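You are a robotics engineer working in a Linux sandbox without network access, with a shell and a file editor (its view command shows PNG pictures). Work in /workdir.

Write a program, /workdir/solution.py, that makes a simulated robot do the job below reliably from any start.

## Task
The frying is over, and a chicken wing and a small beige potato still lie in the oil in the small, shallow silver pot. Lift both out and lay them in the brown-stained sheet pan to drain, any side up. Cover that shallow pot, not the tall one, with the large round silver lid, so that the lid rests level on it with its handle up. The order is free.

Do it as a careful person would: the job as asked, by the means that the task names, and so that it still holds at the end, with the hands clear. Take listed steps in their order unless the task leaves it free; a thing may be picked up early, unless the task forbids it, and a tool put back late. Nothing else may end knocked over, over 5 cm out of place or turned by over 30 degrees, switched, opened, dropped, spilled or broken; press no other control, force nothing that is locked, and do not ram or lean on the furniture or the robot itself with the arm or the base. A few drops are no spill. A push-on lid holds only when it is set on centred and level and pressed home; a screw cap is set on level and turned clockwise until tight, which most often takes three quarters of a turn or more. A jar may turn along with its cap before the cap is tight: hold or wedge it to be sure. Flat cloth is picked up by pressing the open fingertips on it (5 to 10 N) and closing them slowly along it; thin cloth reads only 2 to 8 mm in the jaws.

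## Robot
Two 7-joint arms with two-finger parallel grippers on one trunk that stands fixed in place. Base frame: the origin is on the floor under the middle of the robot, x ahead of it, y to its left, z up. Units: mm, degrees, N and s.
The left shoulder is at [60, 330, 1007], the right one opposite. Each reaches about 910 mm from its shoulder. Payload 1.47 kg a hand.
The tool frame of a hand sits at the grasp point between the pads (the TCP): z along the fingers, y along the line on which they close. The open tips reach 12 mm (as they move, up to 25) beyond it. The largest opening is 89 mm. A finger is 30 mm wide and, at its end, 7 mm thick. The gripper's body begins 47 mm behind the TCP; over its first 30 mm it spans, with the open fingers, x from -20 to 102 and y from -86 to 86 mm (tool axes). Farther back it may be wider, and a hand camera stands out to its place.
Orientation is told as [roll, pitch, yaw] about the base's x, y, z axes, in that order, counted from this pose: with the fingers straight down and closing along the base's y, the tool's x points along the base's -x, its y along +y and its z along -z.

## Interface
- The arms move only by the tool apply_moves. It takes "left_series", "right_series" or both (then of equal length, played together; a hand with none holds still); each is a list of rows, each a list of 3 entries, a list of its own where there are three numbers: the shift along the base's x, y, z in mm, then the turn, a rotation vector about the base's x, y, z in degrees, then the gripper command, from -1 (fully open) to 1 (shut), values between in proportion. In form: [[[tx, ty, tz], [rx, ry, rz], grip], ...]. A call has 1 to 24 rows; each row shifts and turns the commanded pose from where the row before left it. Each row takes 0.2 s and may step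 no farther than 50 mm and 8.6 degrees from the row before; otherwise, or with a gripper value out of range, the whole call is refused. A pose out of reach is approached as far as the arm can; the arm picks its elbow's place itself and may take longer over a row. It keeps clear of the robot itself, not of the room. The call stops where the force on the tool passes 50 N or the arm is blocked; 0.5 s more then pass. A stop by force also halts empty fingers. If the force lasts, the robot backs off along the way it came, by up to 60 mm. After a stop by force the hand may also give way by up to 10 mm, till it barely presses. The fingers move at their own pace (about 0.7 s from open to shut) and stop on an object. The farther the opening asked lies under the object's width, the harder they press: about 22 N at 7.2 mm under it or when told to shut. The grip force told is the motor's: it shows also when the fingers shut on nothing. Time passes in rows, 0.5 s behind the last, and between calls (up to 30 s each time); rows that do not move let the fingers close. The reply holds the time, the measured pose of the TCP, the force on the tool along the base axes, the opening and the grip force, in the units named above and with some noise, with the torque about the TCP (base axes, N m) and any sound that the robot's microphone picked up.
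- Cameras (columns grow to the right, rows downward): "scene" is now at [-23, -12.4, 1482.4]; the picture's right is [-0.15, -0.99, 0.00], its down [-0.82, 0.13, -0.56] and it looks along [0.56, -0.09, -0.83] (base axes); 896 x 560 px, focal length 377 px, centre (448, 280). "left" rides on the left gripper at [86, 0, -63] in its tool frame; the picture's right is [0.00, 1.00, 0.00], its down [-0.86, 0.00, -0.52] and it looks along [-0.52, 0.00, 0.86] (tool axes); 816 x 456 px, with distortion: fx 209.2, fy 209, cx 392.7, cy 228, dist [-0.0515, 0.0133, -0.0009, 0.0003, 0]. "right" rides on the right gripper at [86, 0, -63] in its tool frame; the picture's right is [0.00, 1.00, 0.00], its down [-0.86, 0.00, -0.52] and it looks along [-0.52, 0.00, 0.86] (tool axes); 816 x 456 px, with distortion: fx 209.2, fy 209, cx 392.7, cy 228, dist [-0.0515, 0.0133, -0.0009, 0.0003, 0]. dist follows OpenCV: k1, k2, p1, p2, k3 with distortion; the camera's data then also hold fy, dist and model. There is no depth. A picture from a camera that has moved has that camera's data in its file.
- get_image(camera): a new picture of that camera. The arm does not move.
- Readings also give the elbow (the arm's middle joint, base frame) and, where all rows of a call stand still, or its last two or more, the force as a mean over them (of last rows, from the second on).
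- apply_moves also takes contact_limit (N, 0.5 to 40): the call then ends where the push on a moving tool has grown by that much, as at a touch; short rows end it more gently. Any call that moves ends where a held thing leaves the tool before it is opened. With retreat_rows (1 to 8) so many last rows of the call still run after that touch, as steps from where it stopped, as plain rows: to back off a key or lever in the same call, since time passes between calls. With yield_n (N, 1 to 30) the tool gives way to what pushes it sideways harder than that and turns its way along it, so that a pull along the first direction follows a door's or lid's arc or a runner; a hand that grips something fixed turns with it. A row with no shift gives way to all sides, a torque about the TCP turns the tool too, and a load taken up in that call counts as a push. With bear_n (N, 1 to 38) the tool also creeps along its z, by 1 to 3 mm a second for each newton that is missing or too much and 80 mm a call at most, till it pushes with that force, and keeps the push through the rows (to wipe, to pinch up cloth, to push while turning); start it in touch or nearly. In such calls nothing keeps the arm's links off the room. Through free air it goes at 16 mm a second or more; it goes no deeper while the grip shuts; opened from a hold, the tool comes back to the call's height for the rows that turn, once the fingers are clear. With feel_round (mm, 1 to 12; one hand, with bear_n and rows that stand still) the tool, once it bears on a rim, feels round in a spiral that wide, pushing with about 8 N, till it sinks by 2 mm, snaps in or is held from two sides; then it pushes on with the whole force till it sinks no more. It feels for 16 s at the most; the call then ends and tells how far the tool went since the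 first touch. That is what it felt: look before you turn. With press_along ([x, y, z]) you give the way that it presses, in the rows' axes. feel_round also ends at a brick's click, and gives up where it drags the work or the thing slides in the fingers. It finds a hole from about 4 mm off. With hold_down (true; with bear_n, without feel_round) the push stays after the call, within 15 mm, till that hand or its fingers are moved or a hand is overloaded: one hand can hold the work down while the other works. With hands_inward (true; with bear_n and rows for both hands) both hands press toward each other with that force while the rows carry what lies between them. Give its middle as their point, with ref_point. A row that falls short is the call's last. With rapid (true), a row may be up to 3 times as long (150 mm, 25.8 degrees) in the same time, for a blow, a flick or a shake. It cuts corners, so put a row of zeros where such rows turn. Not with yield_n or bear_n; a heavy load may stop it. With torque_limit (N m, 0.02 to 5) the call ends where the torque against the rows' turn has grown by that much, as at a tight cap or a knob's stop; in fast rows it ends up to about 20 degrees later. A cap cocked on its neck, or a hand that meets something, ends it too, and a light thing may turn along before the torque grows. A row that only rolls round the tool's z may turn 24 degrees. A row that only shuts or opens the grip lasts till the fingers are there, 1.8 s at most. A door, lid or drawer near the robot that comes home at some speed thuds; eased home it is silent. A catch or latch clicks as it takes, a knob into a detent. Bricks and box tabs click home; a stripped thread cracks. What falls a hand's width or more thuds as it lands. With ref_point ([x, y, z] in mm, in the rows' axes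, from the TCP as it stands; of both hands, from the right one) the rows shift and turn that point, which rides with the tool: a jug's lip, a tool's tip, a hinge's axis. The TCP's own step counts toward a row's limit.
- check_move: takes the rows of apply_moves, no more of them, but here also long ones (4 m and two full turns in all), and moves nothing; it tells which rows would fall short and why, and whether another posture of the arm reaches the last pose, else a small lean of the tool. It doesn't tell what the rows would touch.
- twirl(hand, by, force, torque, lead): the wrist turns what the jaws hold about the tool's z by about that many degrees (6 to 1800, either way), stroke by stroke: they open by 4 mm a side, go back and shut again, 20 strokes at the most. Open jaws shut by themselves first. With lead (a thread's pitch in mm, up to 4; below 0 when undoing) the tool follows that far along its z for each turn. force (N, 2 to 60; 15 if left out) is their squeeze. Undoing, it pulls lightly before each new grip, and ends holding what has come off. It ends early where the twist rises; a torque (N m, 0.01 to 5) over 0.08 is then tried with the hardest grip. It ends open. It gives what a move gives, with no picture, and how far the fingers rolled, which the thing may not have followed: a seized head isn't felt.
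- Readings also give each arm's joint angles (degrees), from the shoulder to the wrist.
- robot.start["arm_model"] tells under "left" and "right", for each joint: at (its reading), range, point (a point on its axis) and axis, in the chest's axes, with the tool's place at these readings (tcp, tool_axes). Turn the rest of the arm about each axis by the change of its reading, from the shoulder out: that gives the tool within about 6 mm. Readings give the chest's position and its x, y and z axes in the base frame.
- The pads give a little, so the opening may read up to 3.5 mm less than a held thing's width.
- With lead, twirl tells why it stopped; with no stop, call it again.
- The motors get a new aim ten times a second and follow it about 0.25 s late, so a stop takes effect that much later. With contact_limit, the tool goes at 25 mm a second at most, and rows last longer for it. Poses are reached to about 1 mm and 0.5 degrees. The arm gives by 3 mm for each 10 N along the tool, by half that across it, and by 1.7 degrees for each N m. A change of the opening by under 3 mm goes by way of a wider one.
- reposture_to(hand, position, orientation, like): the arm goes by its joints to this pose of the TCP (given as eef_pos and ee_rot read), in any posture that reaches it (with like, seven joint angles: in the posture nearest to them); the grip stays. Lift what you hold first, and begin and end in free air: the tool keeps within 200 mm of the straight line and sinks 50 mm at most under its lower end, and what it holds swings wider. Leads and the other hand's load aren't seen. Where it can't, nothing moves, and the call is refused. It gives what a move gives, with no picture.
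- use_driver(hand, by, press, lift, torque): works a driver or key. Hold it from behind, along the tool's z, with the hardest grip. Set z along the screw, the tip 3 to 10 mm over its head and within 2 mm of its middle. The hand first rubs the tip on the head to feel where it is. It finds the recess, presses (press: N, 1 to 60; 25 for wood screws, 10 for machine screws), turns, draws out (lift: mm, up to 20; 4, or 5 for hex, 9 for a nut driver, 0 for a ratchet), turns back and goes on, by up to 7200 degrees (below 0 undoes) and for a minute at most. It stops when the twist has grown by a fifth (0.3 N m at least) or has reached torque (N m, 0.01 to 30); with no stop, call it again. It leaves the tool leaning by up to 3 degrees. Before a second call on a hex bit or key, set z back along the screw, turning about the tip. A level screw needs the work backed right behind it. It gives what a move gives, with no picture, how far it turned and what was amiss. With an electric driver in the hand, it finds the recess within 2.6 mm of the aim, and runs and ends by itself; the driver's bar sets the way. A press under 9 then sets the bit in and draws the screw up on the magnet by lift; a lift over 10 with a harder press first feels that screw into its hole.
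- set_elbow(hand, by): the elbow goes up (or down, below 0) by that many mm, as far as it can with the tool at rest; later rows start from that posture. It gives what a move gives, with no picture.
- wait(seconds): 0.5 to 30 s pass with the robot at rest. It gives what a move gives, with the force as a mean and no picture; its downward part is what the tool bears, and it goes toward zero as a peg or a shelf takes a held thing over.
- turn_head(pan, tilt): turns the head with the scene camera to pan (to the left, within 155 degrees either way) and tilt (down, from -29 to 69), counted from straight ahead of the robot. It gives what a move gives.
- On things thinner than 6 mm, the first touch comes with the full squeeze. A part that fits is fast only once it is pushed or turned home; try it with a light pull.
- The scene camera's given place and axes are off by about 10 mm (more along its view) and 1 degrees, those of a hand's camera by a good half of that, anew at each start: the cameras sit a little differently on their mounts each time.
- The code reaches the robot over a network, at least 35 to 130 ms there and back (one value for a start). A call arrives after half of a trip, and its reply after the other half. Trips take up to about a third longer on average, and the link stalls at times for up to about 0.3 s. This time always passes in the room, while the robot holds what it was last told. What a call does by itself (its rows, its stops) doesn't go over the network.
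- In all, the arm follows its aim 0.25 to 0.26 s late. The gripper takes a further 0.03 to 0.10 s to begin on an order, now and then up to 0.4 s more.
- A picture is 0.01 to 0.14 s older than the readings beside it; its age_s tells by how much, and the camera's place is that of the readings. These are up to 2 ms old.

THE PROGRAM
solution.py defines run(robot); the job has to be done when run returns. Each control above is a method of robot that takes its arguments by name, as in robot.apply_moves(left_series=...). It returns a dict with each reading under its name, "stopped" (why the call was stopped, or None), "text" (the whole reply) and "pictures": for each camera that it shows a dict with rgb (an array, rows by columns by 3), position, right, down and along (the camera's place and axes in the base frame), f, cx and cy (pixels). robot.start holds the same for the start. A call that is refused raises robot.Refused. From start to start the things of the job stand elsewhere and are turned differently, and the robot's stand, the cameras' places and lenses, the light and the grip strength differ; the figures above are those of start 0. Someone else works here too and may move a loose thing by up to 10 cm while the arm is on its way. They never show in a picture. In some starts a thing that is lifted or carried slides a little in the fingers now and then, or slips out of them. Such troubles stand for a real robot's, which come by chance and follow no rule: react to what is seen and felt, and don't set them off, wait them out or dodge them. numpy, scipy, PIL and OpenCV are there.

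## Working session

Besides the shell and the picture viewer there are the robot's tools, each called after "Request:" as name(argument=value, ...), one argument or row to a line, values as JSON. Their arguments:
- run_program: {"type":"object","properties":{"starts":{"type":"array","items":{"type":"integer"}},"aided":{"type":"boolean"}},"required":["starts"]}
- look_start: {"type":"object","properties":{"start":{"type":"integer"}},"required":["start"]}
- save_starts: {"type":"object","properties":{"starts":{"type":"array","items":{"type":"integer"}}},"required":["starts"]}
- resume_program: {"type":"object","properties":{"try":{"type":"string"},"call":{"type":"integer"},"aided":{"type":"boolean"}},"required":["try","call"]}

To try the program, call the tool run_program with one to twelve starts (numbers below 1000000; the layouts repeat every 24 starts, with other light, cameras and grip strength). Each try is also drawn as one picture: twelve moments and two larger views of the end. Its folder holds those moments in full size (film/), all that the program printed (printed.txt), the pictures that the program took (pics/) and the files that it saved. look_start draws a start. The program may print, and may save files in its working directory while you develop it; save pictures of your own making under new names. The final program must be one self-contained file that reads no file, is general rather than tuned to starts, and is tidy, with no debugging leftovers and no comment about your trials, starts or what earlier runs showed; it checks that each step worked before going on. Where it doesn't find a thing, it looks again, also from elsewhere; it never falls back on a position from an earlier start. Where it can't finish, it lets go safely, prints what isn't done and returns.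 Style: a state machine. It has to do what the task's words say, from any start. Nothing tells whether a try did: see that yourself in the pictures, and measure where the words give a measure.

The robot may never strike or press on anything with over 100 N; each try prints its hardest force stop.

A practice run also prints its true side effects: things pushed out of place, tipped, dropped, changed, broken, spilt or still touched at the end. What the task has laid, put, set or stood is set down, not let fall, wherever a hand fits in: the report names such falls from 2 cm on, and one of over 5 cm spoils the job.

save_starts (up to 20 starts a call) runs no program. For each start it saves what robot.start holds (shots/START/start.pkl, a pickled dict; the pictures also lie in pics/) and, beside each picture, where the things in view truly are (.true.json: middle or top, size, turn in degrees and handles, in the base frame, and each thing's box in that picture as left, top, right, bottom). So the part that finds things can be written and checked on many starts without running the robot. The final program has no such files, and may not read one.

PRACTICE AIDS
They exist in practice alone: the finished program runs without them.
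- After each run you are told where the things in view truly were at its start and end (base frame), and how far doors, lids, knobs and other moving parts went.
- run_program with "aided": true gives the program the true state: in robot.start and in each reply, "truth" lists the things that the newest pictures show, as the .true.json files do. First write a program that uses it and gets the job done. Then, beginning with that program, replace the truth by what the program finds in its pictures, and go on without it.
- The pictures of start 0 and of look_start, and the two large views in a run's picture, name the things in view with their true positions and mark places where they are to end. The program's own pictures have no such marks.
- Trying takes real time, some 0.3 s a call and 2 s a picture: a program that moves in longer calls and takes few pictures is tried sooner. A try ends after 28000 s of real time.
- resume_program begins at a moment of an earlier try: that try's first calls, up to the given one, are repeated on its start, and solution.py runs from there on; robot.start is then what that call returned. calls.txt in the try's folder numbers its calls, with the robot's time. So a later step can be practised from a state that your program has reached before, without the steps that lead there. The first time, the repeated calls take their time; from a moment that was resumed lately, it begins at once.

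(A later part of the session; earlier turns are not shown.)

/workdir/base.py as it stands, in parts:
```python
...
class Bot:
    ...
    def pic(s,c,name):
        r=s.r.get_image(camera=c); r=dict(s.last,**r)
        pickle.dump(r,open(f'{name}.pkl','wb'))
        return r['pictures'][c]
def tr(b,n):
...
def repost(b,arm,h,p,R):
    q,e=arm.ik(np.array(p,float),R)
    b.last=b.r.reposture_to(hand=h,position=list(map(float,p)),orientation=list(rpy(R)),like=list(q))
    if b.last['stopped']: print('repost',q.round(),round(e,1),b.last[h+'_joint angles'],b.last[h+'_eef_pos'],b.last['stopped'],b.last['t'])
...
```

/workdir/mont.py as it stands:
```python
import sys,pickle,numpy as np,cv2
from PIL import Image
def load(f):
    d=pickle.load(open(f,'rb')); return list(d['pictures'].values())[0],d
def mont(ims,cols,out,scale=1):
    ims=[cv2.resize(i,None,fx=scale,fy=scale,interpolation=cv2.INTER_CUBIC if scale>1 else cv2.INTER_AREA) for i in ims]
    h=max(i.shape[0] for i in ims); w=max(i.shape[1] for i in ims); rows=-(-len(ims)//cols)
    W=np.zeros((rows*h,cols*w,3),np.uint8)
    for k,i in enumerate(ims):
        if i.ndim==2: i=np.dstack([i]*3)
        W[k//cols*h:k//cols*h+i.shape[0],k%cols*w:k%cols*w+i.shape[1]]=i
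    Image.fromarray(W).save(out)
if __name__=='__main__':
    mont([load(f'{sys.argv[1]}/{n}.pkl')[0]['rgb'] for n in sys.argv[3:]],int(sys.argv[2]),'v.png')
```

Request:
run_program(
  starts=[12,13,14,15,16,17,18,19,20,21,22,23],
  aided=true,
)

```text
start 12: the program ran to its end; ended at 31 s after 23 calls; force stops 0; side effects: none; picture: runs/011_start12/film.png
truly, at the start (base frame, mm): chicken wing middle [738.0, -544.0, 772.0], turned -135.0 degrees; stained sheet pan top [683.0, -35.0, 755.0], turned -135.0 degrees; new potato middle [803.0, -611.0, 771.0], turned -135.0 degrees; pot lid middle [320.0, -272.0, 775.0], turned -26.0 degrees; shallow fry pot middle [771.0, -573.0, 802.0], turned -45.0 degrees; stained sheet pan middle [683.0, -35.0, 765.0], turned -134.0 degrees
truly, at the end (base frame, mm): stained sheet pan top [683.0, -35.0, 755.0], turned -135.0 degrees; new potato middle [803.0, -611.0, 771.0], turned -135.0 degrees; pot lid middle [320.0, -272.0, 775.0], turned -26.0 degrees; shallow fry pot middle [771.0, -573.0, 802.0], turned -45.0 degrees; stained sheet pan middle [683.0, -35.0, 765.0], turned -134.0 degrees
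truly, parts that move: yellow lighter trigger slides from 0 (shut) to 9 (open) mm: -0 at the start, -0 to -0 on the way, -0 at the end

start 13: the program ran to its end; ended at 32 s after 23 calls; force stops 0; side effects: none; picture: runs/011_start13/film.png
truly, at the start (base frame, mm): stained sheet pan top [683.0, -35.0, 755.0], turned -135.0 degrees; new potato middle [803.0, -611.0, 771.0], turned -135.0 degrees; pot lid middle [281.0, -224.0, 775.0], turned 137.0 degrees; shallow fry pot middle [771.0, -573.0, 802.0], turned -45.0 degrees; stained sheet pan middle [683.0, -35.0, 765.0], turned -134.0 degrees
truly, at the end (base frame, mm): stained sheet pan top [683.0, -35.0, 755.0], turned -135.0 degrees; new potato middle [803.0, -611.0, 771.0], turned -135.0 degrees; pot lid middle [281.0, -224.0, 775.0], turned 137.0 degrees; shallow fry pot middle [771.0, -573.0, 802.0], turned -45.0 degrees; stained sheet pan middle [683.0, -35.0, 765.0], turned -134.0 degrees
truly, parts that move: yellow lighter trigger slides from 0 (shut) to 9 (open) mm: -0 at the start, -0 to -0 on the way, -0 at the end

start 14: the program ran to its end; ended at 34 s after 23 calls; force stops 0; side effects: none; picture: runs/011_start14/film.png
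truly, at the start (base frame, mm): stained sheet pan top [707.0, 328.0, 755.0], turned 43.0 degrees; new potato middle [944.0, -328.0, 771.0], turned -135.0 degrees; pot lid middle [508.0, -41.0, 775.0], turned 111.0 degrees; shallow fry pot middle [912.0, -290.0, 802.0], turned -45.0 degrees; stained sheet pan middle [707.0, 328.0, 765.0], turned 44.0 degrees
truly, at the end (base frame, mm): stained sheet pan top [707.0, 328.0, 755.0], turned 43.0 degrees; new potato middle [944.0, -328.0, 771.0], turned -135.0 degrees; pot lid middle [508.0, -41.0, 775.0], turned 111.0 degrees; shallow fry pot middle [912.0, -290.0, 802.0], turned -45.0 degrees; stained sheet pan middle [707.0, 328.0, 765.0], turned 44.0 degrees
truly, parts that move: yellow lighter trigger slides from 0 (shut) to 9 (open) mm: -0 at the start, -0 to -0 on the way, -0 at the end

start 15: the program ran to its end; ended at 34 s after 23 calls; force stops 0; side effects: none; picture: runs/011_start15/film.png
truly, at the start (base frame, mm): stained sheet pan top [754.0, 106.0, 755.0], turned -135.0 degrees; new potato middle [873.0, -469.0, 771.0], turned -135.0 degrees; pot lid middle [364.0, -146.0, 775.0], turned 66.0 degrees; shallow fry pot middle [842.0, -431.0, 802.0], turned -45.0 degrees
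truly, at the end (base frame, mm): stained sheet pan top [754.0, 106.0, 755.0], turned -135.0 degrees; new potato middle [873.0, -469.0, 771.0], turned -135.0 degrees; pot lid middle [364.0, -146.0, 775.0], turned 66.0 degrees; shallow fry pot middle [842.0, -431.0, 802.0], turned -45.0 degrees
truly, parts that move: yellow lighter trigger slides from 0 (shut) to 9 (open) mm: -0 at the start, -0 to -0 on the way, -0 at the end

start 16: the program ran to its end; ended at 34 s after 23 calls; force stops 0; side effects: none; picture: runs/011_start16/film.png
truly, at the start (base frame, mm): stained sheet pan top [754.0, 106.0, 755.0], turned -135.0 degrees; new potato middle [873.0, -469.0, 771.0], turned -135.0 degrees; pot lid middle [429.0, -163.0, 775.0], turned -81.0 degrees; shallow fry pot middle [842.0, -431.0, 802.0], turned -45.0 degrees
truly, at the end (base frame, mm): stained sheet pan top [754.0, 106.0, 755.0], turned -135.0 degrees; new potato middle [873.0, -469.0, 771.0], turned -135.0 degrees; pot lid middle [429.0, -163.0, 775.0], turned -81.0 degrees; shallow fry pot middle [842.0, -431.0, 802.0], turned -45.0 degrees; stained sheet pan middle [754.0, 106.0, 765.0], turned -134.0 degrees
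truly, parts that move: yellow lighter trigger slides from 0 (shut) to 9 (open) mm: -0 at the start, -0 to -0 on the way, -0 at the end

start 17: the program ran to its end; ended at 35 s after 23 calls; force stops 0; side effects: none; picture: runs/011_start17/film.png
truly, at the start (base frame, mm): stained sheet pan top [754.0, 106.0, 755.0], turned -135.0 degrees; new potato middle [873.0, -469.0, 771.0], turned -135.0 degrees; pot lid middle [444.0, -187.0, 775.0], turned 85.0 degrees; shallow fry pot middle [842.0, -431.0, 802.0], turned -45.0 degrees; stained sheet pan middle [754.0, 106.0, 765.0], turned -134.0 degrees
truly, at the end (base frame, mm): stained sheet pan top [754.0, 106.0, 755.0], turned -135.0 degrees; new potato middle [873.0, -469.0, 771.0], turned -135.0 degrees; pot lid middle [444.0, -187.0, 775.0], turned 85.0 degrees; shallow fry pot middle [842.0, -431.0, 802.0], turned -45.0 degrees; stained sheet pan middle [754.0, 106.0, 765.0], turned -134.0 degrees
truly, parts that move: yellow lighter trigger slides from 0 (shut) to 9 (open) mm: -0 at the start, -0 to -0 on the way, -0 at the end

start 18: the program ran to its end; ended at 34 s after 23 calls; force stops 0; side effects: none; picture: runs/011_start18/film.png
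truly, at the start (base frame, mm): stained sheet pan top [408.0, 758.0, 755.0], turned -90.0 degrees; new potato middle [899.0, 436.0, 771.0], turned -90.0 degrees; pot lid middle [448.0, 309.0, 775.0], turned 12.0 degrees; shallow fry pot middle [850.0, 440.0, 802.0], turned 0.0 degrees
truly, at the end (base frame, mm): stained sheet pan top [408.0, 758.0, 755.0], turned -90.0 degrees; new potato middle [899.0, 436.0, 771.0], turned -90.0 degrees; pot lid middle [448.0, 309.0, 775.0], turned 12.0 degrees; shallow fry pot middle [850.0, 440.0, 802.0], turned 0.0 degrees
truly, parts that move: yellow lighter trigger slides from 0 (shut) to 9 (open) mm: -0 at the start, -0 to -0 on the way, -0 at the end

start 19: the program ran to its end; ended at 34 s after 23 calls; force stops 0; side effects: none; picture: runs/011_start19/film.png
truly, at the start (base frame, mm): stained sheet pan top [754.0, 106.0, 755.0], turned -135.0 degrees; new potato middle [873.0, -469.0, 771.0], turned -135.0 degrees; pot lid middle [396.0, -55.0, 775.0], turned 129.0 degrees; shallow fry pot middle [842.0, -431.0, 802.0], turned -45.0 degrees
truly, at the end (base frame, mm): stained sheet pan top [754.0, 106.0, 755.0], turned -135.0 degrees; new potato middle [873.0, -469.0, 771.0], turned -135.0 degrees; pot lid middle [396.0, -55.0, 775.0], turned 129.0 degrees; shallow fry pot middle [842.0, -431.0, 802.0], turned -45.0 degrees; stained sheet pan middle [754.0, 106.0, 765.0], turned -134.0 degrees
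truly, parts that move: yellow lighter trigger slides from 0 (shut) to 9 (open) mm: -0 at the start, -0 to -0 on the way, -0 at the end

start 20: the program ran to its end; ended at 35 s after 23 calls; force stops 0; side effects: none; picture: runs/011_start20/film.png
truly, at the start (base frame, mm): stained sheet pan top [754.0, 106.0, 755.0], turned -135.0 degrees; new potato middle [873.0, -469.0, 771.0], turned -135.0 degrees; pot lid middle [349.0, -123.0, 775.0], turned -175.0 degrees; shallow fry pot middle [842.0, -431.0, 802.0], turned -45.0 degrees
truly, at the end (base frame, mm): stained sheet pan top [754.0, 106.0, 755.0], turned -135.0 degrees; new potato middle [873.0, -469.0, 771.0], turned -135.0 degrees; pot lid middle [349.0, -123.0, 775.0], turned -175.0 degrees; shallow fry pot middle [842.0, -431.0, 802.0], turned -45.0 degrees
truly, parts that move: yellow lighter trigger slides from 0 (shut) to 9 (open) mm: -0 at the start, -0 to -0 on the way, -0 at the end

start 21: the program ran to its end; ended at 35 s after 23 calls; force stops 0; side effects: none; picture: runs/011_start21/film.png
truly, at the start (base frame, mm): stained sheet pan top [754.0, 106.0, 755.0], turned -135.0 degrees; new potato middle [873.0, -469.0, 771.0], turned -135.0 degrees; pot lid middle [524.0, -242.0, 775.0], turned -132.0 degrees; shallow fry pot middle [842.0, -431.0, 802.0], turned -45.0 degrees
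truly, at the end (base frame, mm): stained sheet pan top [754.0, 106.0, 755.0], turned -135.0 degrees; new potato middle [873.0, -469.0, 771.0], turned -135.0 degrees; pot lid middle [524.0, -242.0, 775.0], turned -132.0 degrees; shallow fry pot middle [842.0, -431.0, 802.0], turned -45.0 degrees; stained sheet pan middle [754.0, 106.0, 765.0], turned -134.0 degrees
truly, parts that move: yellow lighter trigger slides from 0 (shut) to 9 (open) mm: -0 at the start, -0 to -0 on the way, -0 at the end

start 22: the program ran to its end; ended at 35 s after 23 calls; force stops 0; side effects: none; picture: runs/011_start22/film.png
truly, at the start (base frame, mm): stained sheet pan top [754.0, 106.0, 755.0], turned -135.0 degrees; new potato middle [873.0, -469.0, 771.0], turned -135.0 degrees; pot lid middle [358.0, -147.0, 775.0], turned 62.0 degrees; shallow fry pot middle [842.0, -431.0, 802.0], turned -45.0 degrees
truly, at the end (base frame, mm): stained sheet pan top [754.0, 106.0, 755.0], turned -135.0 degrees; new potato middle [873.0, -469.0, 771.0], turned -135.0 degrees; pot lid middle [358.0, -147.0, 775.0], turned 62.0 degrees; shallow fry pot middle [842.0, -431.0, 802.0], turned -45.0 degrees
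truly, parts that move: yellow lighter trigger slides from 0 (shut) to 9 (open) mm: -0 at the start, -0 to -0 on the way, -0 at the end

start 23: the program ran to its end; ended at 34 s after 23 calls; force stops 0; side effects: none; picture: runs/011_start23/film.png
truly, at the start (base frame, mm): stained sheet pan top [754.0, 106.0, 755.0], turned -135.0 degrees; new potato middle [873.0, -469.0, 771.0], turned -135.0 degrees; pot lid middle [379.0, -177.0, 775.0], turned 60.0 degrees; shallow fry pot middle [842.0, -431.0, 802.0], turned -45.0 degrees
truly, at the end (base frame, mm): stained sheet pan top [754.0, 106.0, 755.0], turned -135.0 degrees; new potato middle [873.0, -469.0, 771.0], turned -135.0 degrees; pot lid middle [379.0, -177.0, 775.0], turned 60.0 degrees; shallow fry pot middle [842.0, -431.0, 802.0], turned -45.0 degrees
truly, parts that move: yellow lighter trigger slides from 0 (shut) to 9 (open) mm: -0 at the start, -0 to -0 on the way, -0 at the end
```

```bash
cd /workdir; cat runs/01[01]_*/printed.txt | cut -c1-150 | head -20; python3 -c "
from mont import *
mont([load(f'runs/010_start3/{n}.pkl')[0]['rgb'][:456,:816] for n in 's0 o0 p0 p1 p3 p4 n0 l0 l1'.split()],3,'v.png',.65)"
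```

```text
(no output)
```

View /workdir/v.png

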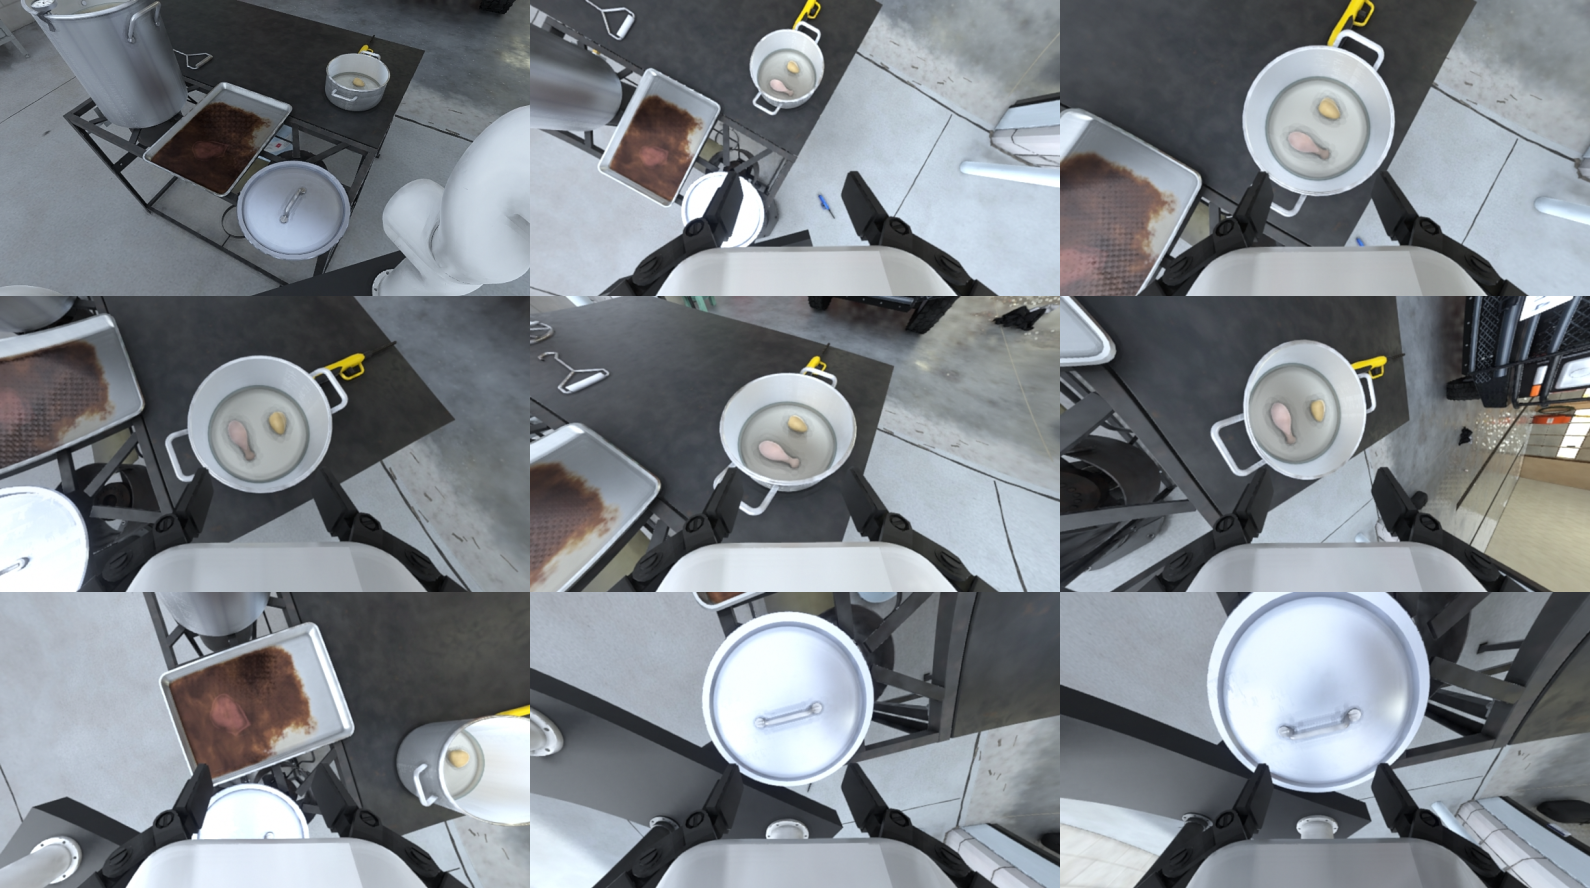

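```bash
mkdir -p /workdir/src; cd /workdir; cat > src/a_geom.py <<'E'
"""Lift a chicken wing and a potato out of the shallow pot into the sheet pan, then cover the pot.

Units are mm, degrees and newtons, in the robot's base frame unless a name says otherwise.
"""
from dataclasses import dataclass

import cv2
import numpy as np
from scipy import ndimage
from scipy.optimize import least_squares
from scipy.spatial.transform import Rotation

# Sizes of the things; heights count from the surface that the thing stands on.
POT_RADIUS, POT_INNER, POT_HEIGHT, POT_FLOOR = 115.0, 109.0, 100.0, 3.5
POT_HANDLE_REACH, POT_HANDLE_HALF, POT_HANDLE_HEIGHT = 165.0, 38.0, 88.0
LID_RADIUS, LID_EDGE, LID_PLATE, LID_BAR = 165.0, 18.0, 12.0, 40.0
PAN_HALF, PAN_RIM, PAN_FLOOR = (226.0, 163.0), 25.0, 3.0
FOOD_MIDDLE, FOOD_TOP = 17.0, 34.0
WORK_HEIGHTS = np.arange(690.0, 820.0, 15.0)

UP = np.array([0.0, 0.0, 1.0])


# ---------------------------------------------------------------------------- geometry

def rotation(vector):
    """Rotation matrix of a rotation vector in degrees."""
    return Rotation.from_rotvec(np.array(vector, float), degrees=True).as_matrix()


def turn_between(start, end):
    """Rotation vector, in degrees, that takes one orientation to another."""
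    return Rotation.from_matrix(end @ start.T).as_rotvec(degrees=True)


def heading(angle):
    """Level unit vector(s) at an angle from the x axis."""
    angle = np.radians(angle)
    return np.stack([np.cos(angle), np.sin(angle), np.zeros_like(angle)], -1)


def bearing(vector):
    return float(np.degrees(np.arctan2(vector[1], vector[0])))


def wrap(angle):
    return (angle + 180.0) % 360.0 - 180.0


def flat_distance(a, b):
    return float(np.hypot(a[0] - b[0], a[1] - b[1]))


def at_height(point, z):
    return np.array([point[0], point[1], z], float)


E
cat > src/b_vision.py <<'E'
# ---------------------------------------------------------------------------- vision

class View:
    """A picture and its camera; `mount` corrects the camera's stated pose (shift, then turn)."""

    def __init__(self, picture, mount=np.zeros(6)):
        self.picture = picture
        axes = np.array([picture["right"], picture["down"], picture["along"]], float).T
        self.position = np.array(picture["position"], float) + axes @ mount[:3]
        self.axes = axes @ rotation(mount[3:])
        self.focal = np.array([picture["f"], picture.get("fy", picture["f"])], float)
        self.middle = np.array([picture["cx"], picture["cy"]], float)
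        self.distortion = picture.get("dist", np.zeros(5))

    def project(self, points):
        """Pixels of points; far outside the picture for those beside or behind the camera."""
        local = (np.asarray(points, float) - self.position) @ self.axes
        ahead = local[..., 2] > 0.3 * np.linalg.norm(local, axis=-1)
        x, y = np.moveaxis(local[..., :2] / np.where(ahead, local[..., 2], np.inf)[..., None], -1, 0)
        k1, k2, p1, p2, k3 = self.distortion
        r2 = x * x + y * y
        scale = 1 + r2 * (k1 + r2 * (k2 + r2 * k3))
        bent = np.stack([x * scale + 2 * p1 * x * y + p2 * (r2 + 2 * x * x),
                         y * scale + 2 * p2 * x * y + p1 * (r2 + 2 * y * y)], -1)
        return np.where(ahead[..., None], bent * self.focal + self.middle - PIXEL_CENTRE, -1000.0)

    def sample(self, points):
        """Colours at a 2-D array of points, and whether each lies in the picture."""
        pixels = self.project(points).astype(np.float32)
        rgb = np.asarray(self.picture["rgb"], np.float32)
        inside = ((pixels >= 0) & (pixels <= [rgb.shape[1] - 1, rgb.shape[0] - 1])).all(-1)
        return cv2.remap(rgb, pixels, None, cv2.INTER_LINEAR, borderMode=cv2.BORDER_REPLICATE), inside

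    def brightness(self, points):
        """Log brightness, so that contrasts do not depend on the exposure."""
        colours, inside = self.sample(points)
        return np.log(colours.mean(-1) + 20.0), inside


PIXEL_CENTRE = 0.0


def plane_grid(centre, half, step):
    """Points of a level square about `centre`; rows run along x and columns along y."""
    ticks = np.arange(-(half // step), half // step + 1) * step
    x, y = np.meshgrid(ticks, ticks, indexing="ij")
    return np.stack([x, y, np.zeros_like(x)], -1) + np.asarray(centre, float)


def edge_field(view, grid):
    """Directions in which the picture darkens on a grid; strong edges have unit length."""
    level, inside = view.brightness(grid)
    level = cv2.GaussianBlur(level, (0, 0), 0.9)
    slope = -np.stack(np.gradient(level), -1)
    valid = ndimage.binary_erosion(inside, iterations=2)[..., None]
    return (valid * slope / (np.linalg.norm(slope, axis=-1, keepdims=True) + 0.02)).astype(np.float32)


def ring_score(view, grid, radius):
    """For every grid point, how well a bright disc of this radius about it fits the picture."""
    step = grid[1, 0, 0] - grid[0, 0, 0]
    offsets = plane_grid(np.zeros(3), radius + 3 * step, step)[..., :2]
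    distance = np.linalg.norm(offsets, axis=-1, keepdims=True)
    weight = np.exp(-0.5 * ((distance - radius) / (0.7 * step)) ** 2)
    kernel = (weight / weight.sum() * offsets / np.maximum(distance, 1.0)).astype(np.float32)
    field = edge_field(view, grid)
    return sum(cv2.filter2D(field[..., i], -1, kernel[..., i], borderType=cv2.BORDER_CONSTANT)
               for i in (0, 1))


def search_rings(view, rings, around, half, heights):
    """Foot point and score of the best match of coaxial rings (radius, height, weight)."""
    best = (None, -np.inf)
    for height in heights:
        grid = plane_grid(at_height(around, height), half + rings[0][0], 4.0)
        score = sum(weight * ring_score(view, grid + lift * UP, radius) for radius, lift, weight in rings)
        score[np.abs(grid[..., :2] - around[:2]).max(-1) > half] = -1.0
        index = np.unravel_index(score.argmax(), score.shape)
        if score[index] > best[1]:
            best = (grid[index], float(score[index]))
    return best


def rim_points(view, centre, radius, reach, frame=np.eye(3)):
    """Points near a circle where the picture darkens most sharply on the way outward."""
    outward = heading(np.arange(0.0, 360.0, 3.0)) @ frame.T
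    offsets = np.arange(-reach - 2, reach + 2.1, 0.5)
    level, inside = view.brightness(centre + outward[:, None] * (radius + offsets)[:, None])
    fall = -ndimage.gaussian_filter1d(np.exp(level), 2.0, axis=1, order=1)[:, 4:-4]
    rows, peak = np.arange(len(fall)), fall.argmax(1).clip(1, fall.shape[1] - 2)
    before, top, after = (fall[rows, peak + i] for i in (-1, 0, 1))
    keep = inside.all(1) & (top > 1.5) & (top >= np.maximum(before, after))
    shift = 0.25 * (before - after) / np.minimum(before - 2 * top + after, -1e-6)
    return (centre + outward * (radius + offsets[4:-4][peak] + shift)[:, None])[keep]


def rim_misfit(origin, rays, centre, radius, normal=UP):
    """How far outside a circle each ray passes."""
    hits = origin + rays * (((centre - origin) @ normal) / (rays @ normal))[:, None]
    return np.linalg.norm(hits - centre, axis=1) - radius


def robust_fit(misfit, start):
    return least_squares(misfit, start, loss="cauchy", f_scale=0.8).x


def fit_rim(view, centre, radius):
    """Middle of a level rim of known radius, and the share of the rim that confirms it."""
    for reach in (12, 5):
        rays = rim_points(view, centre, radius, reach) - view.position
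        if len(rays) < 20:
            return centre, 0.0
        centre = robust_fit(lambda c: rim_misfit(view.position, rays, c, radius), centre)
    return centre, np.sum(np.abs(rim_misfit(view.position, rays, centre, radius)) < 1.5) / 120


def calibrate_mount(pictures, centres, radius):
    """Camera correction under which one rim, seen from several sides, is in one place.

    Returns the correction, the rim's middle and the worst picture's share of fitting points.
    """
    sights = []
    for picture, centre in zip(pictures, centres):
        view = View(picture)
        points = rim_points(view, centre, radius, 4)
        points = points[np.abs(rim_misfit(view.position, points - view.position, centre, radius)) < 2]
        sights.append((picture, (points - view.position) @ view.axes))

    def misfits(x):
        views = [(View(picture, x[3:]), local) for picture, local in sights]
        return [rim_misfit(v.position, local @ v.axes.T, x[:3], radius) for v, local in views]

    prior = np.array([0.25, 0.25, 0.15, 2.0, 2.0, 2.0])
    start = np.r_[np.mean(centres, 0), np.zeros(6)]
    fit = least_squares(lambda x: np.concatenate(misfits(x) + [x[3:] * prior]), start,
                        loss="soft_l1", f_scale=0.8).x
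    return fit[3:], fit[:3], min(np.mean(np.abs(m) < 1.2) for m in misfits(fit))


E
cat > data.py <<'E'
import glob,pickle,numpy as np
np.set_printoptions(precision=1,suppress=True,linewidth=170)
def src(*parts):
    g={}; import sys,types
    m=types.ModuleType('sol'); sys.modules['sol']=m
    exec(compile(''.join(open(f).read() for f in sorted(glob.glob('src/*.py')) if f[4] in parts),'sol','exec'),m.__dict__); return m
def pic(s,n):
    d=pickle.load(open(glob.glob(f'runs/01[01]_start{s}/{n}.pkl')[0],'rb')); return list(d['pictures'].values())[0]
def tru(s):
    T={}
    for n in ('s0','p0','n0','l0'):
        for t in pickle.load(open(glob.glob(f'runs/01[01]_start{s}/{n}.pkl')[0],'rb'))['truth']:
            if 'top' not in t or 'pan' not in T: T[[k for k in('wing','potato','lid','fry pot','pan','') if k in t['name']][0].replace('fry ','')]=t
    for t in T.values(): t['p']=np.array(t.get('centre',t.get('top')))
    return T
E
cat > t1.py <<'E'
from data import *
import time
m=src('a','b'); M={}
for s in range(24):
    T=tru(s); v=m.View(pic(s,'s0')); t=time.time()
    p,sp=m.search_rings(v,[(115,100,1),(113,2,.6)],np.array([600,0,0.]),900,m.WORK_HEIGHTS)
    l,sl=m.search_rings(v,[(165,18,1),(150,18,.6)],np.array([600,0,0.]),900,m.WORK_HEIGHTS)
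    t=time.time()-t
    ps=[pic(s,f'p{i}') for i in range(6)]; cs=[];qs=[]
    for q in ps:
        f,sc=m.search_rings(m.View(q),[(115,100,1)],T['pot']['p'],60,752+np.arange(-30,31,6))
        c,k=m.fit_rim(m.View(q),f+[0,0,100],115); cs.append(c); qs.append(k)
    out=[]
    for idx in ([0,1,2,3,4,5],[0,3,4,5],[0,1,2,3]):
        mo,c,k=m.calibrate_mount([ps[i] for i in idx],[cs[i] for i in idx],115); out+=[c-T['pot']['p']-[0,0,50],round(k,2)]
        if len(idx)==6: M[s]=mo
    print(s,p-T['pot']['p']+[0,0,50],round(sp,2),l-T['lid']['p']+[0,0,23],round(sl,2),round(t,1),round(min(qs),2),M[s],*out)
pickle.dump(M,open('mounts.pkl','wb'))
E
python3 t1.py
```

```text
0 [-6.  5. 13.] 1.06 [ 688. -438.  -62.] 0.71 2.1 0.91 [ 1.9 -4.8  2.4 -0.7  0.5  0.1] [-0.7  0.2 -2.1] 0.99 [-1.1  0.4 -1.8] 0.99 [-0.6  0.2 -2.1] 0.99
1 [-6. -9. 13.] 0.98 [ 665. -389.  -62.] 0.65 2.1 0.94 [ 0.2 -3.6  0.7 -1.1  0.3  0.2] [-0.3 -0.5 -0.3] 0.98 [-0.8 -0.3  0. ] 0.98 [-0.3 -0.4 -0.2] 0.98
2 [-7.  9. 28.] 1.07 [ 630. -457.  -62.] 0.6 2.1 0.89 [-0.8 -5.  -6.7 -0.5  0.1 -0.3] [-0.8 -0.1 -1.4] 0.99 [-1.  -0.  -1.2] 0.99 [-0.8 -0.  -1.8] 0.99
3 [-6. 17. 43.] 0.96 [ 673. -523.  -62.] 0.84 2.2 0.89 [-5.2  1.5 -1.9 -0.5 -0.1  0.2] [ 0.2  0.2 -1.5] 0.98 [ 0.   0.3 -1.4] 0.99 [ 0.1  0.1 -1.8] 0.99
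4 [-14. -16.  28.] 1.03 [622. 227. -62.] 0.67 2.2 0.92 [-2.4 -1.3 -4.2  0.1  0.5  0.3] [-0.2  0.1  0.2] 0.98 [-0.5 -0.5  0.4] 0.98 [-0.2  0.3 -0.1] 0.99
5 [-2. -1. 13.] 0.98 [ 3. -2. 13.] 0.67 2.2 0.94 [-3.3  0.5 -4.6 -0.2  0.3 -0.3] [-1.3  0.8 -1.3] 0.99 [-1.1  0.8 -1.5] 0.99 [-1.5  0.8 -2.2] 1.0
6 [-18. -29.  13.] 0.99 [ 647. -496.  -62.] 0.81 2.2 0.92 [-3.3 -1.6  0.9 -0.7 -0.3  0.4] [-0.3 -0.9 -1.3] 0.98 [-0.4 -0.6 -1.2] 0.98 [-0.4 -1.1 -1.2] 0.99
7 [ 5. 21. 13.] 0.99 [ 680. -443.  -62.] 0.62 2.1 0.9 [-0.1 -4.7  9.5 -0.8  0.  -0.3] [ 0.3  1.  -1.8] 0.95 [ 0.   1.3 -1.6] 0.97 [ 0.2  0.9 -1.6] 0.97
8 [-11.  17.  28.] 1.04 [ 641. -377.  -62.] 0.74 2.2 0.88 [-2.4 -5.   1.6 -0.4 -0.2 -0.3] [-0.8  1.2 -1.4] 0.98 [-1.1  1.4 -1.2] 0.98 [-0.8  1.1 -1.5] 0.99
9 [-15.   5.  13.] 1.04 [ 633. -460.  -62.] 0.63 2.2 0.89 [ 0.3 -4.  -3.7 -0.4  0.6  0.3] [-0.9  0.3 -1.3] 0.99 [-1.2  1.  -0.9] 0.99 [-1.   0.1 -2.1] 0.99
10 [-14.   7.  43.] 1.05 [ 705. -446.  -62.] 0.91 2.3 0.92 [-0.9 -5.   7.2 -0.2  0.3  0.5] [-1.3 -0.2 -1.7] 0.99 [-1.8 -0.4 -1.4] 0.99 [-1.3 -0.2 -1.6] 0.99
11 [ 2.  7. -2.] 1.1 [-4. -4. -2.] 0.61 2.3 0.92 [ 2.3 -5.7 12.1 -0.7  0.8  0.2] [-1.5  0.3 -0.4] 0.97 [-1.8  0.5 -0.1] 0.97 [-1.5  0.2 -1. ] 0.98
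12 [-3. 29. 13.] 1.02 [ 640. -396.  -62.] 0.63 2.3 0.91 [-1.8 -3.6  7.7 -0.5  0.1  0.2] [ 0.1  1.2 -1.4] 0.98 [-0.4  1.4 -1.1] 0.98 [ 0.1  1.2 -1.6] 0.99
13 [-19.  13.  13.] 1.12 [-9. 12. -2.] 0.61 2.3 0.91 [ 1.   1.4 12.9  0.   0.9  0.1] [-0.2  1.1 -1. ] 0.98 [-0.2  1.1 -1. ] 0.98 [-0.4  1.  -1.3] 0.98
14 [  0.   6. -17.] 1.09 [  0.  -3. -17.] 0.74 2.2 0.92 [-2.3 -5.8 15.6 -0.7  0.3  0.2] [ 0.  -0.6 -0.9] 0.99 [-0.2 -0.6 -0.8] 0.99 [-0.1 -0.6 -1.1] 0.99
15 [18. 15. -2.] 1.16 [12. 14. 13.] 0.67 2.3 0.9 [-0.7  0.2  4.6 -0.2  0.3  0.7] [-0.3 -0.6 -1.6] 0.97 [-0.7 -0.5 -1.3] 0.97 [-0.2 -0.6 -1.7] 0.98
16 [-6.  7. 13.] 1.05 [ 7. -1. -2.] 0.7 2.2 0.91 [ 4.  -5.3  5.6 -0.4  0.1  0.5] [-0.8 -0.3 -0.8] 0.96 [-0.9 -0.  -0.7] 0.97 [-0.9 -0.4 -0.9] 0.95
17 [10. 11. -2.] 1.05 [12.  7. -2.] 0.68 2.1 0.94 [ 3.6 -1.7 -0.9 -0.4  0.2  0.3] [-1.3  0.1 -1.1] 0.99 [-1.3 -0.1 -1.2] 0.99 [-1.5  0.1 -2.1] 0.99
18 [ -2.  12. -17.] 1.12 [ 12.   7. -32.] 0.61 2.1 0.9 [-5.1 -0.7  3.8 -0.3 -0.   0. ] [-0.6  0.4  0.5] 0.97 [-1.   0.1  0.7] 0.99 [-0.6  0.5  0.4] 0.97
19 [-6.  3. -2.] 1.07 [-16.  -9.  13.] 0.73 2.2 0.95 [-5.6 -0.4 -5.5 -0.3  0.5 -0.1] [-0.3  0.5 -1. ] 0.96 [-0.2  0.4 -1.1] 0.96 [-0.4  0.5 -2. ] 0.97
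20 [-26. -33.  -2.] 1.17 [-25. -25.  13.] 0.67 2.3 0.94 [ 0.8 -2.7 -5.3 -0.6  0.7  0.2] [ 0.1  0.8 -2.1] 0.97 [ 0.5  1.1 -2.4] 0.97 [-0.2  0.6 -3.2] 1.0
21 [-22.  19.  28.] 1.01 [ 520. -270.  -62.] 0.7 2.3 0.92 [-1.3 -4.  12.4  0.2  0.8 -0.5] [-1.3 -1.  -2. ] 0.97 [-1.3 -0.9 -2. ] 0.98 [-1.4 -1.1 -3. ] 0.98
22 [-10.   3.  28.] 1.02 [ 710. -385.  -62.] 0.71 2.3 0.92 [ 2.2 -0.7 16.6 -0.6  0.   0.5] [ 0.1  0.9 -0.8] 0.97 [-0.   0.9 -0.7] 0.97 [ 0.   0.8 -1.1] 0.98
23 [-14.   7.  43.] 1.01 [ 705. -371.  -62.] 0.84 2.3 0.91 [ 4.   1.9 11.9 -0.4 -0.2  0.1] [-1.3  0.6 -1.2] 0.98 [-1.4  0.9 -1. ] 0.98 [-1.4  0.5 -1.7] 0.98
```

```bash
cd /workdir; ls; echo; cat src/a_geom.py src/b_vision.py
```

```text
base.py
body.py
camu.py
data.py
f3.py
feas.py
feas2.py
kin.py
m0.png
m1.png
mont.py
mounts.pkl
pics
runs
shots
solution.py
src
start0
t1.py
tl.py
v.png
v1.png

"""Lift a chicken wing and a potato out of the shallow pot into the sheet pan, then cover the pot.

Units are mm, degrees and newtons, in the robot's base frame unless a name says otherwise.
"""
from dataclasses import dataclass

import cv2
import numpy as np
from scipy import ndimage
from scipy.optimize import least_squares
from scipy.spatial.transform import Rotation

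# Sizes of the things; heights count from the surface that the thing stands on.
POT_RADIUS, POT_INNER, POT_HEIGHT, POT_FLOOR = 115.0, 109.0, 100.0, 3.5
POT_HANDLE_REACH, POT_HANDLE_HALF, POT_HANDLE_HEIGHT = 165.0, 38.0, 88.0
LID_RADIUS, LID_EDGE, LID_PLATE, LID_BAR = 165.0, 18.0, 12.0, 40.0
PAN_HALF, PAN_RIM, PAN_FLOOR = (226.0, 163.0), 25.0, 3.0
FOOD_MIDDLE, FOOD_TOP = 17.0, 34.0
WORK_HEIGHTS = np.arange(690.0, 820.0, 15.0)

UP = np.array([0.0, 0.0, 1.0])


# ---------------------------------------------------------------------------- geometry

def rotation(vector):
    """Rotation matrix of a rotation vector in degrees."""
    return Rotation.from_rotvec(np.array(vector, float), degrees=True).as_matrix()


def turn_between(start, end):
    """Rotation vector, in degrees, that takes one orientation to another."""
    return Rotation.from_matrix(end @ start.T).as_rotvec(degrees=True)


def heading(angle):
    """Level unit vector(s) at an angle from the x axis."""
    angle = np.radians(angle)
    return np.stack([np.cos(angle), np.sin(angle), np.zeros_like(angle)], -1)


def bearing(vector):
    return float(np.degrees(np.arctan2(vector[1], vector[0])))


def wrap(angle):
    return (angle + 180.0) % 360.0 - 180.0


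def flat_distance(a, b):
    return float(np.hypot(a[0] - b[0], a[1] - b[1]))


def at_height(point, z):
    return np.array([point[0], point[1], z], float)


# ---------------------------------------------------------------------------- vision

class View:
    """A picture and its camera; `mount` corrects the camera's stated pose (shift, then turn)."""

    def __init__(self, picture, mount=np.zeros(6)):
        self.picture = picture
        axes = np.array([picture["right"], picture["down"], picture["along"]], float).T
        self.position = np.array(picture["position"], float) + axes @ mount[:3]
        self.axes = axes @ rotation(mount[3:])
        self.focal = np.array([picture["f"], picture.get("fy", picture["f"])], float)
        self.middle = np.array([picture["cx"], picture["cy"]], float)
        self.distortion = picture.get("dist", np.zeros(5))

    def project(self, points):
        """Pixels of points; far outside the picture for those beside or behind the camera."""
        local = (np.asarray(points, float) - self.position) @ self.axes
        ahead = local[..., 2] > 0.3 * np.linalg.norm(local, axis=-1)
        x, y = np.moveaxis(local[..., :2] / np.where(ahead, local[..., 2], np.inf)[..., None], -1, 0)
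        k1, k2, p1, p2, k3 = self.distortion
        r2 = x * x + y * y
        scale = 1 + r2 * (k1 + r2 * (k2 + r2 * k3))
        bent = np.stack([x * scale + 2 * p1 * x * y + p2 * (r2 + 2 * x * x),
                         y * scale + 2 * p2 * x * y + p1 * (r2 + 2 * y * y)], -1)
        return np.where(ahead[..., None], bent * self.focal + self.middle - PIXEL_CENTRE, -1000.0)

    def sample(self, points):
        """Colours at a 2-D array of points, and whether each lies in the picture."""
        pixels = self.project(points).astype(np.float32)
        rgb = np.asarray(self.picture["rgb"], np.float32)
        inside = ((pixels >= 0) & (pixels <= [rgb.shape[1] - 1, rgb.shape[0] - 1])).all(-1)
        return cv2.remap(rgb, pixels, None, cv2.INTER_LINEAR, borderMode=cv2.BORDER_REPLICATE), inside

    def brightness(self, points):
        """Log brightness, so that contrasts do not depend on the exposure."""
        colours, inside = self.sample(points)
        return np.log(colours.mean(-1) + 20.0), inside


PIXEL_CENTRE = 0.0


def plane_grid(centre, half, step):
    """Points of a level square about `centre`; rows run along x and columns along y."""
    ticks = np.arange(-(half // step), half // step + 1) * step
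    x, y = np.meshgrid(ticks, ticks, indexing="ij")
    return np.stack([x, y, np.zeros_like(x)], -1) + np.asarray(centre, float)


def edge_field(view, grid):
    """Directions in which the picture darkens on a grid; strong edges have unit length."""
    level, inside = view.brightness(grid)
    level = cv2.GaussianBlur(level, (0, 0), 0.9)
    slope = -np.stack(np.gradient(level), -1)
    valid = ndimage.binary_erosion(inside, iterations=2)[..., None]
    return (valid * slope / (np.linalg.norm(slope, axis=-1, keepdims=True) + 0.02)).astype(np.float32)


def ring_score(view, grid, radius):
    """For every grid point, how well a bright disc of this radius about it fits the picture."""
    step = grid[1, 0, 0] - grid[0, 0, 0]
    offsets = plane_grid(np.zeros(3), radius + 3 * step, step)[..., :2]
    distance = np.linalg.norm(offsets, axis=-1, keepdims=True)
    weight = np.exp(-0.5 * ((distance - radius) / (0.7 * step)) ** 2)
    kernel = (weight / weight.sum() * offsets / np.maximum(distance, 1.0)).astype(np.float32)
    field = edge_field(view, grid)
    return sum(cv2.filter2D(field[..., i], -1, kernel[..., i], borderType=cv2.BORDER_CONSTANT)
               for i in (0, 1))


def search_rings(view, rings, around, half, heights):
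    """Foot point and score of the best match of coaxial rings (radius, height, weight)."""
    best = (None, -np.inf)
    for height in heights:
        grid = plane_grid(at_height(around, height), half + rings[0][0], 4.0)
        score = sum(weight * ring_score(view, grid + lift * UP, radius) for radius, lift, weight in rings)
        score[np.abs(grid[..., :2] - around[:2]).max(-1) > half] = -1.0
        index = np.unravel_index(score.argmax(), score.shape)
        if score[index] > best[1]:
            best = (grid[index], float(score[index]))
    return best


def rim_points(view, centre, radius, reach, frame=np.eye(3)):
    """Points near a circle where the picture darkens most sharply on the way outward."""
    outward = heading(np.arange(0.0, 360.0, 3.0)) @ frame.T
    offsets = np.arange(-reach - 2, reach + 2.1, 0.5)
    level, inside = view.brightness(centre + outward[:, None] * (radius + offsets)[:, None])
    fall = -ndimage.gaussian_filter1d(np.exp(level), 2.0, axis=1, order=1)[:, 4:-4]
    rows, peak = np.arange(len(fall)), fall.argmax(1).clip(1, fall.shape[1] - 2)
    before, top, after = (fall[rows, peak + i] for i in (-1, 0, 1))
    keep = inside.all(1) & (top > 1.5) & (top >= np.maximum(before, after))
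    shift = 0.25 * (before - after) / np.minimum(before - 2 * top + after, -1e-6)
    return (centre + outward * (radius + offsets[4:-4][peak] + shift)[:, None])[keep]


def rim_misfit(origin, rays, centre, radius, normal=UP):
    """How far outside a circle each ray passes."""
    hits = origin + rays * (((centre - origin) @ normal) / (rays @ normal))[:, None]
    return np.linalg.norm(hits - centre, axis=1) - radius


def robust_fit(misfit, start):
    return least_squares(misfit, start, loss="cauchy", f_scale=0.8).x


def fit_rim(view, centre, radius):
    """Middle of a level rim of known radius, and the share of the rim that confirms it."""
    for reach in (12, 5):
        rays = rim_points(view, centre, radius, reach) - view.position
        if len(rays) < 20:
            return centre, 0.0
        centre = robust_fit(lambda c: rim_misfit(view.position, rays, c, radius), centre)
    return centre, np.sum(np.abs(rim_misfit(view.position, rays, centre, radius)) < 1.5) / 120


def calibrate_mount(pictures, centres, radius):
    """Camera correction under which one rim, seen from several sides, is in one place.

    Returns the correction, the rim's middle and the worst picture's share of fitting points.
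    """
    sights = []
    for picture, centre in zip(pictures, centres):
        view = View(picture)
        points = rim_points(view, centre, radius, 4)
        points = points[np.abs(rim_misfit(view.position, points - view.position, centre, radius)) < 2]
        sights.append((picture, (points - view.position) @ view.axes))

    def misfits(x):
        views = [(View(picture, x[3:]), local) for picture, local in sights]
        return [rim_misfit(v.position, local @ v.axes.T, x[:3], radius) for v, local in views]

    prior = np.array([0.25, 0.25, 0.15, 2.0, 2.0, 2.0])
    start = np.r_[np.mean(centres, 0), np.zeros(6)]
    fit = least_squares(lambda x: np.concatenate(misfits(x) + [x[3:] * prior]), start,
                        loss="soft_l1", f_scale=0.8).x
    return fit[3:], fit[:3], min(np.mean(np.abs(m) < 1.2) for m in misfits(fit))
```

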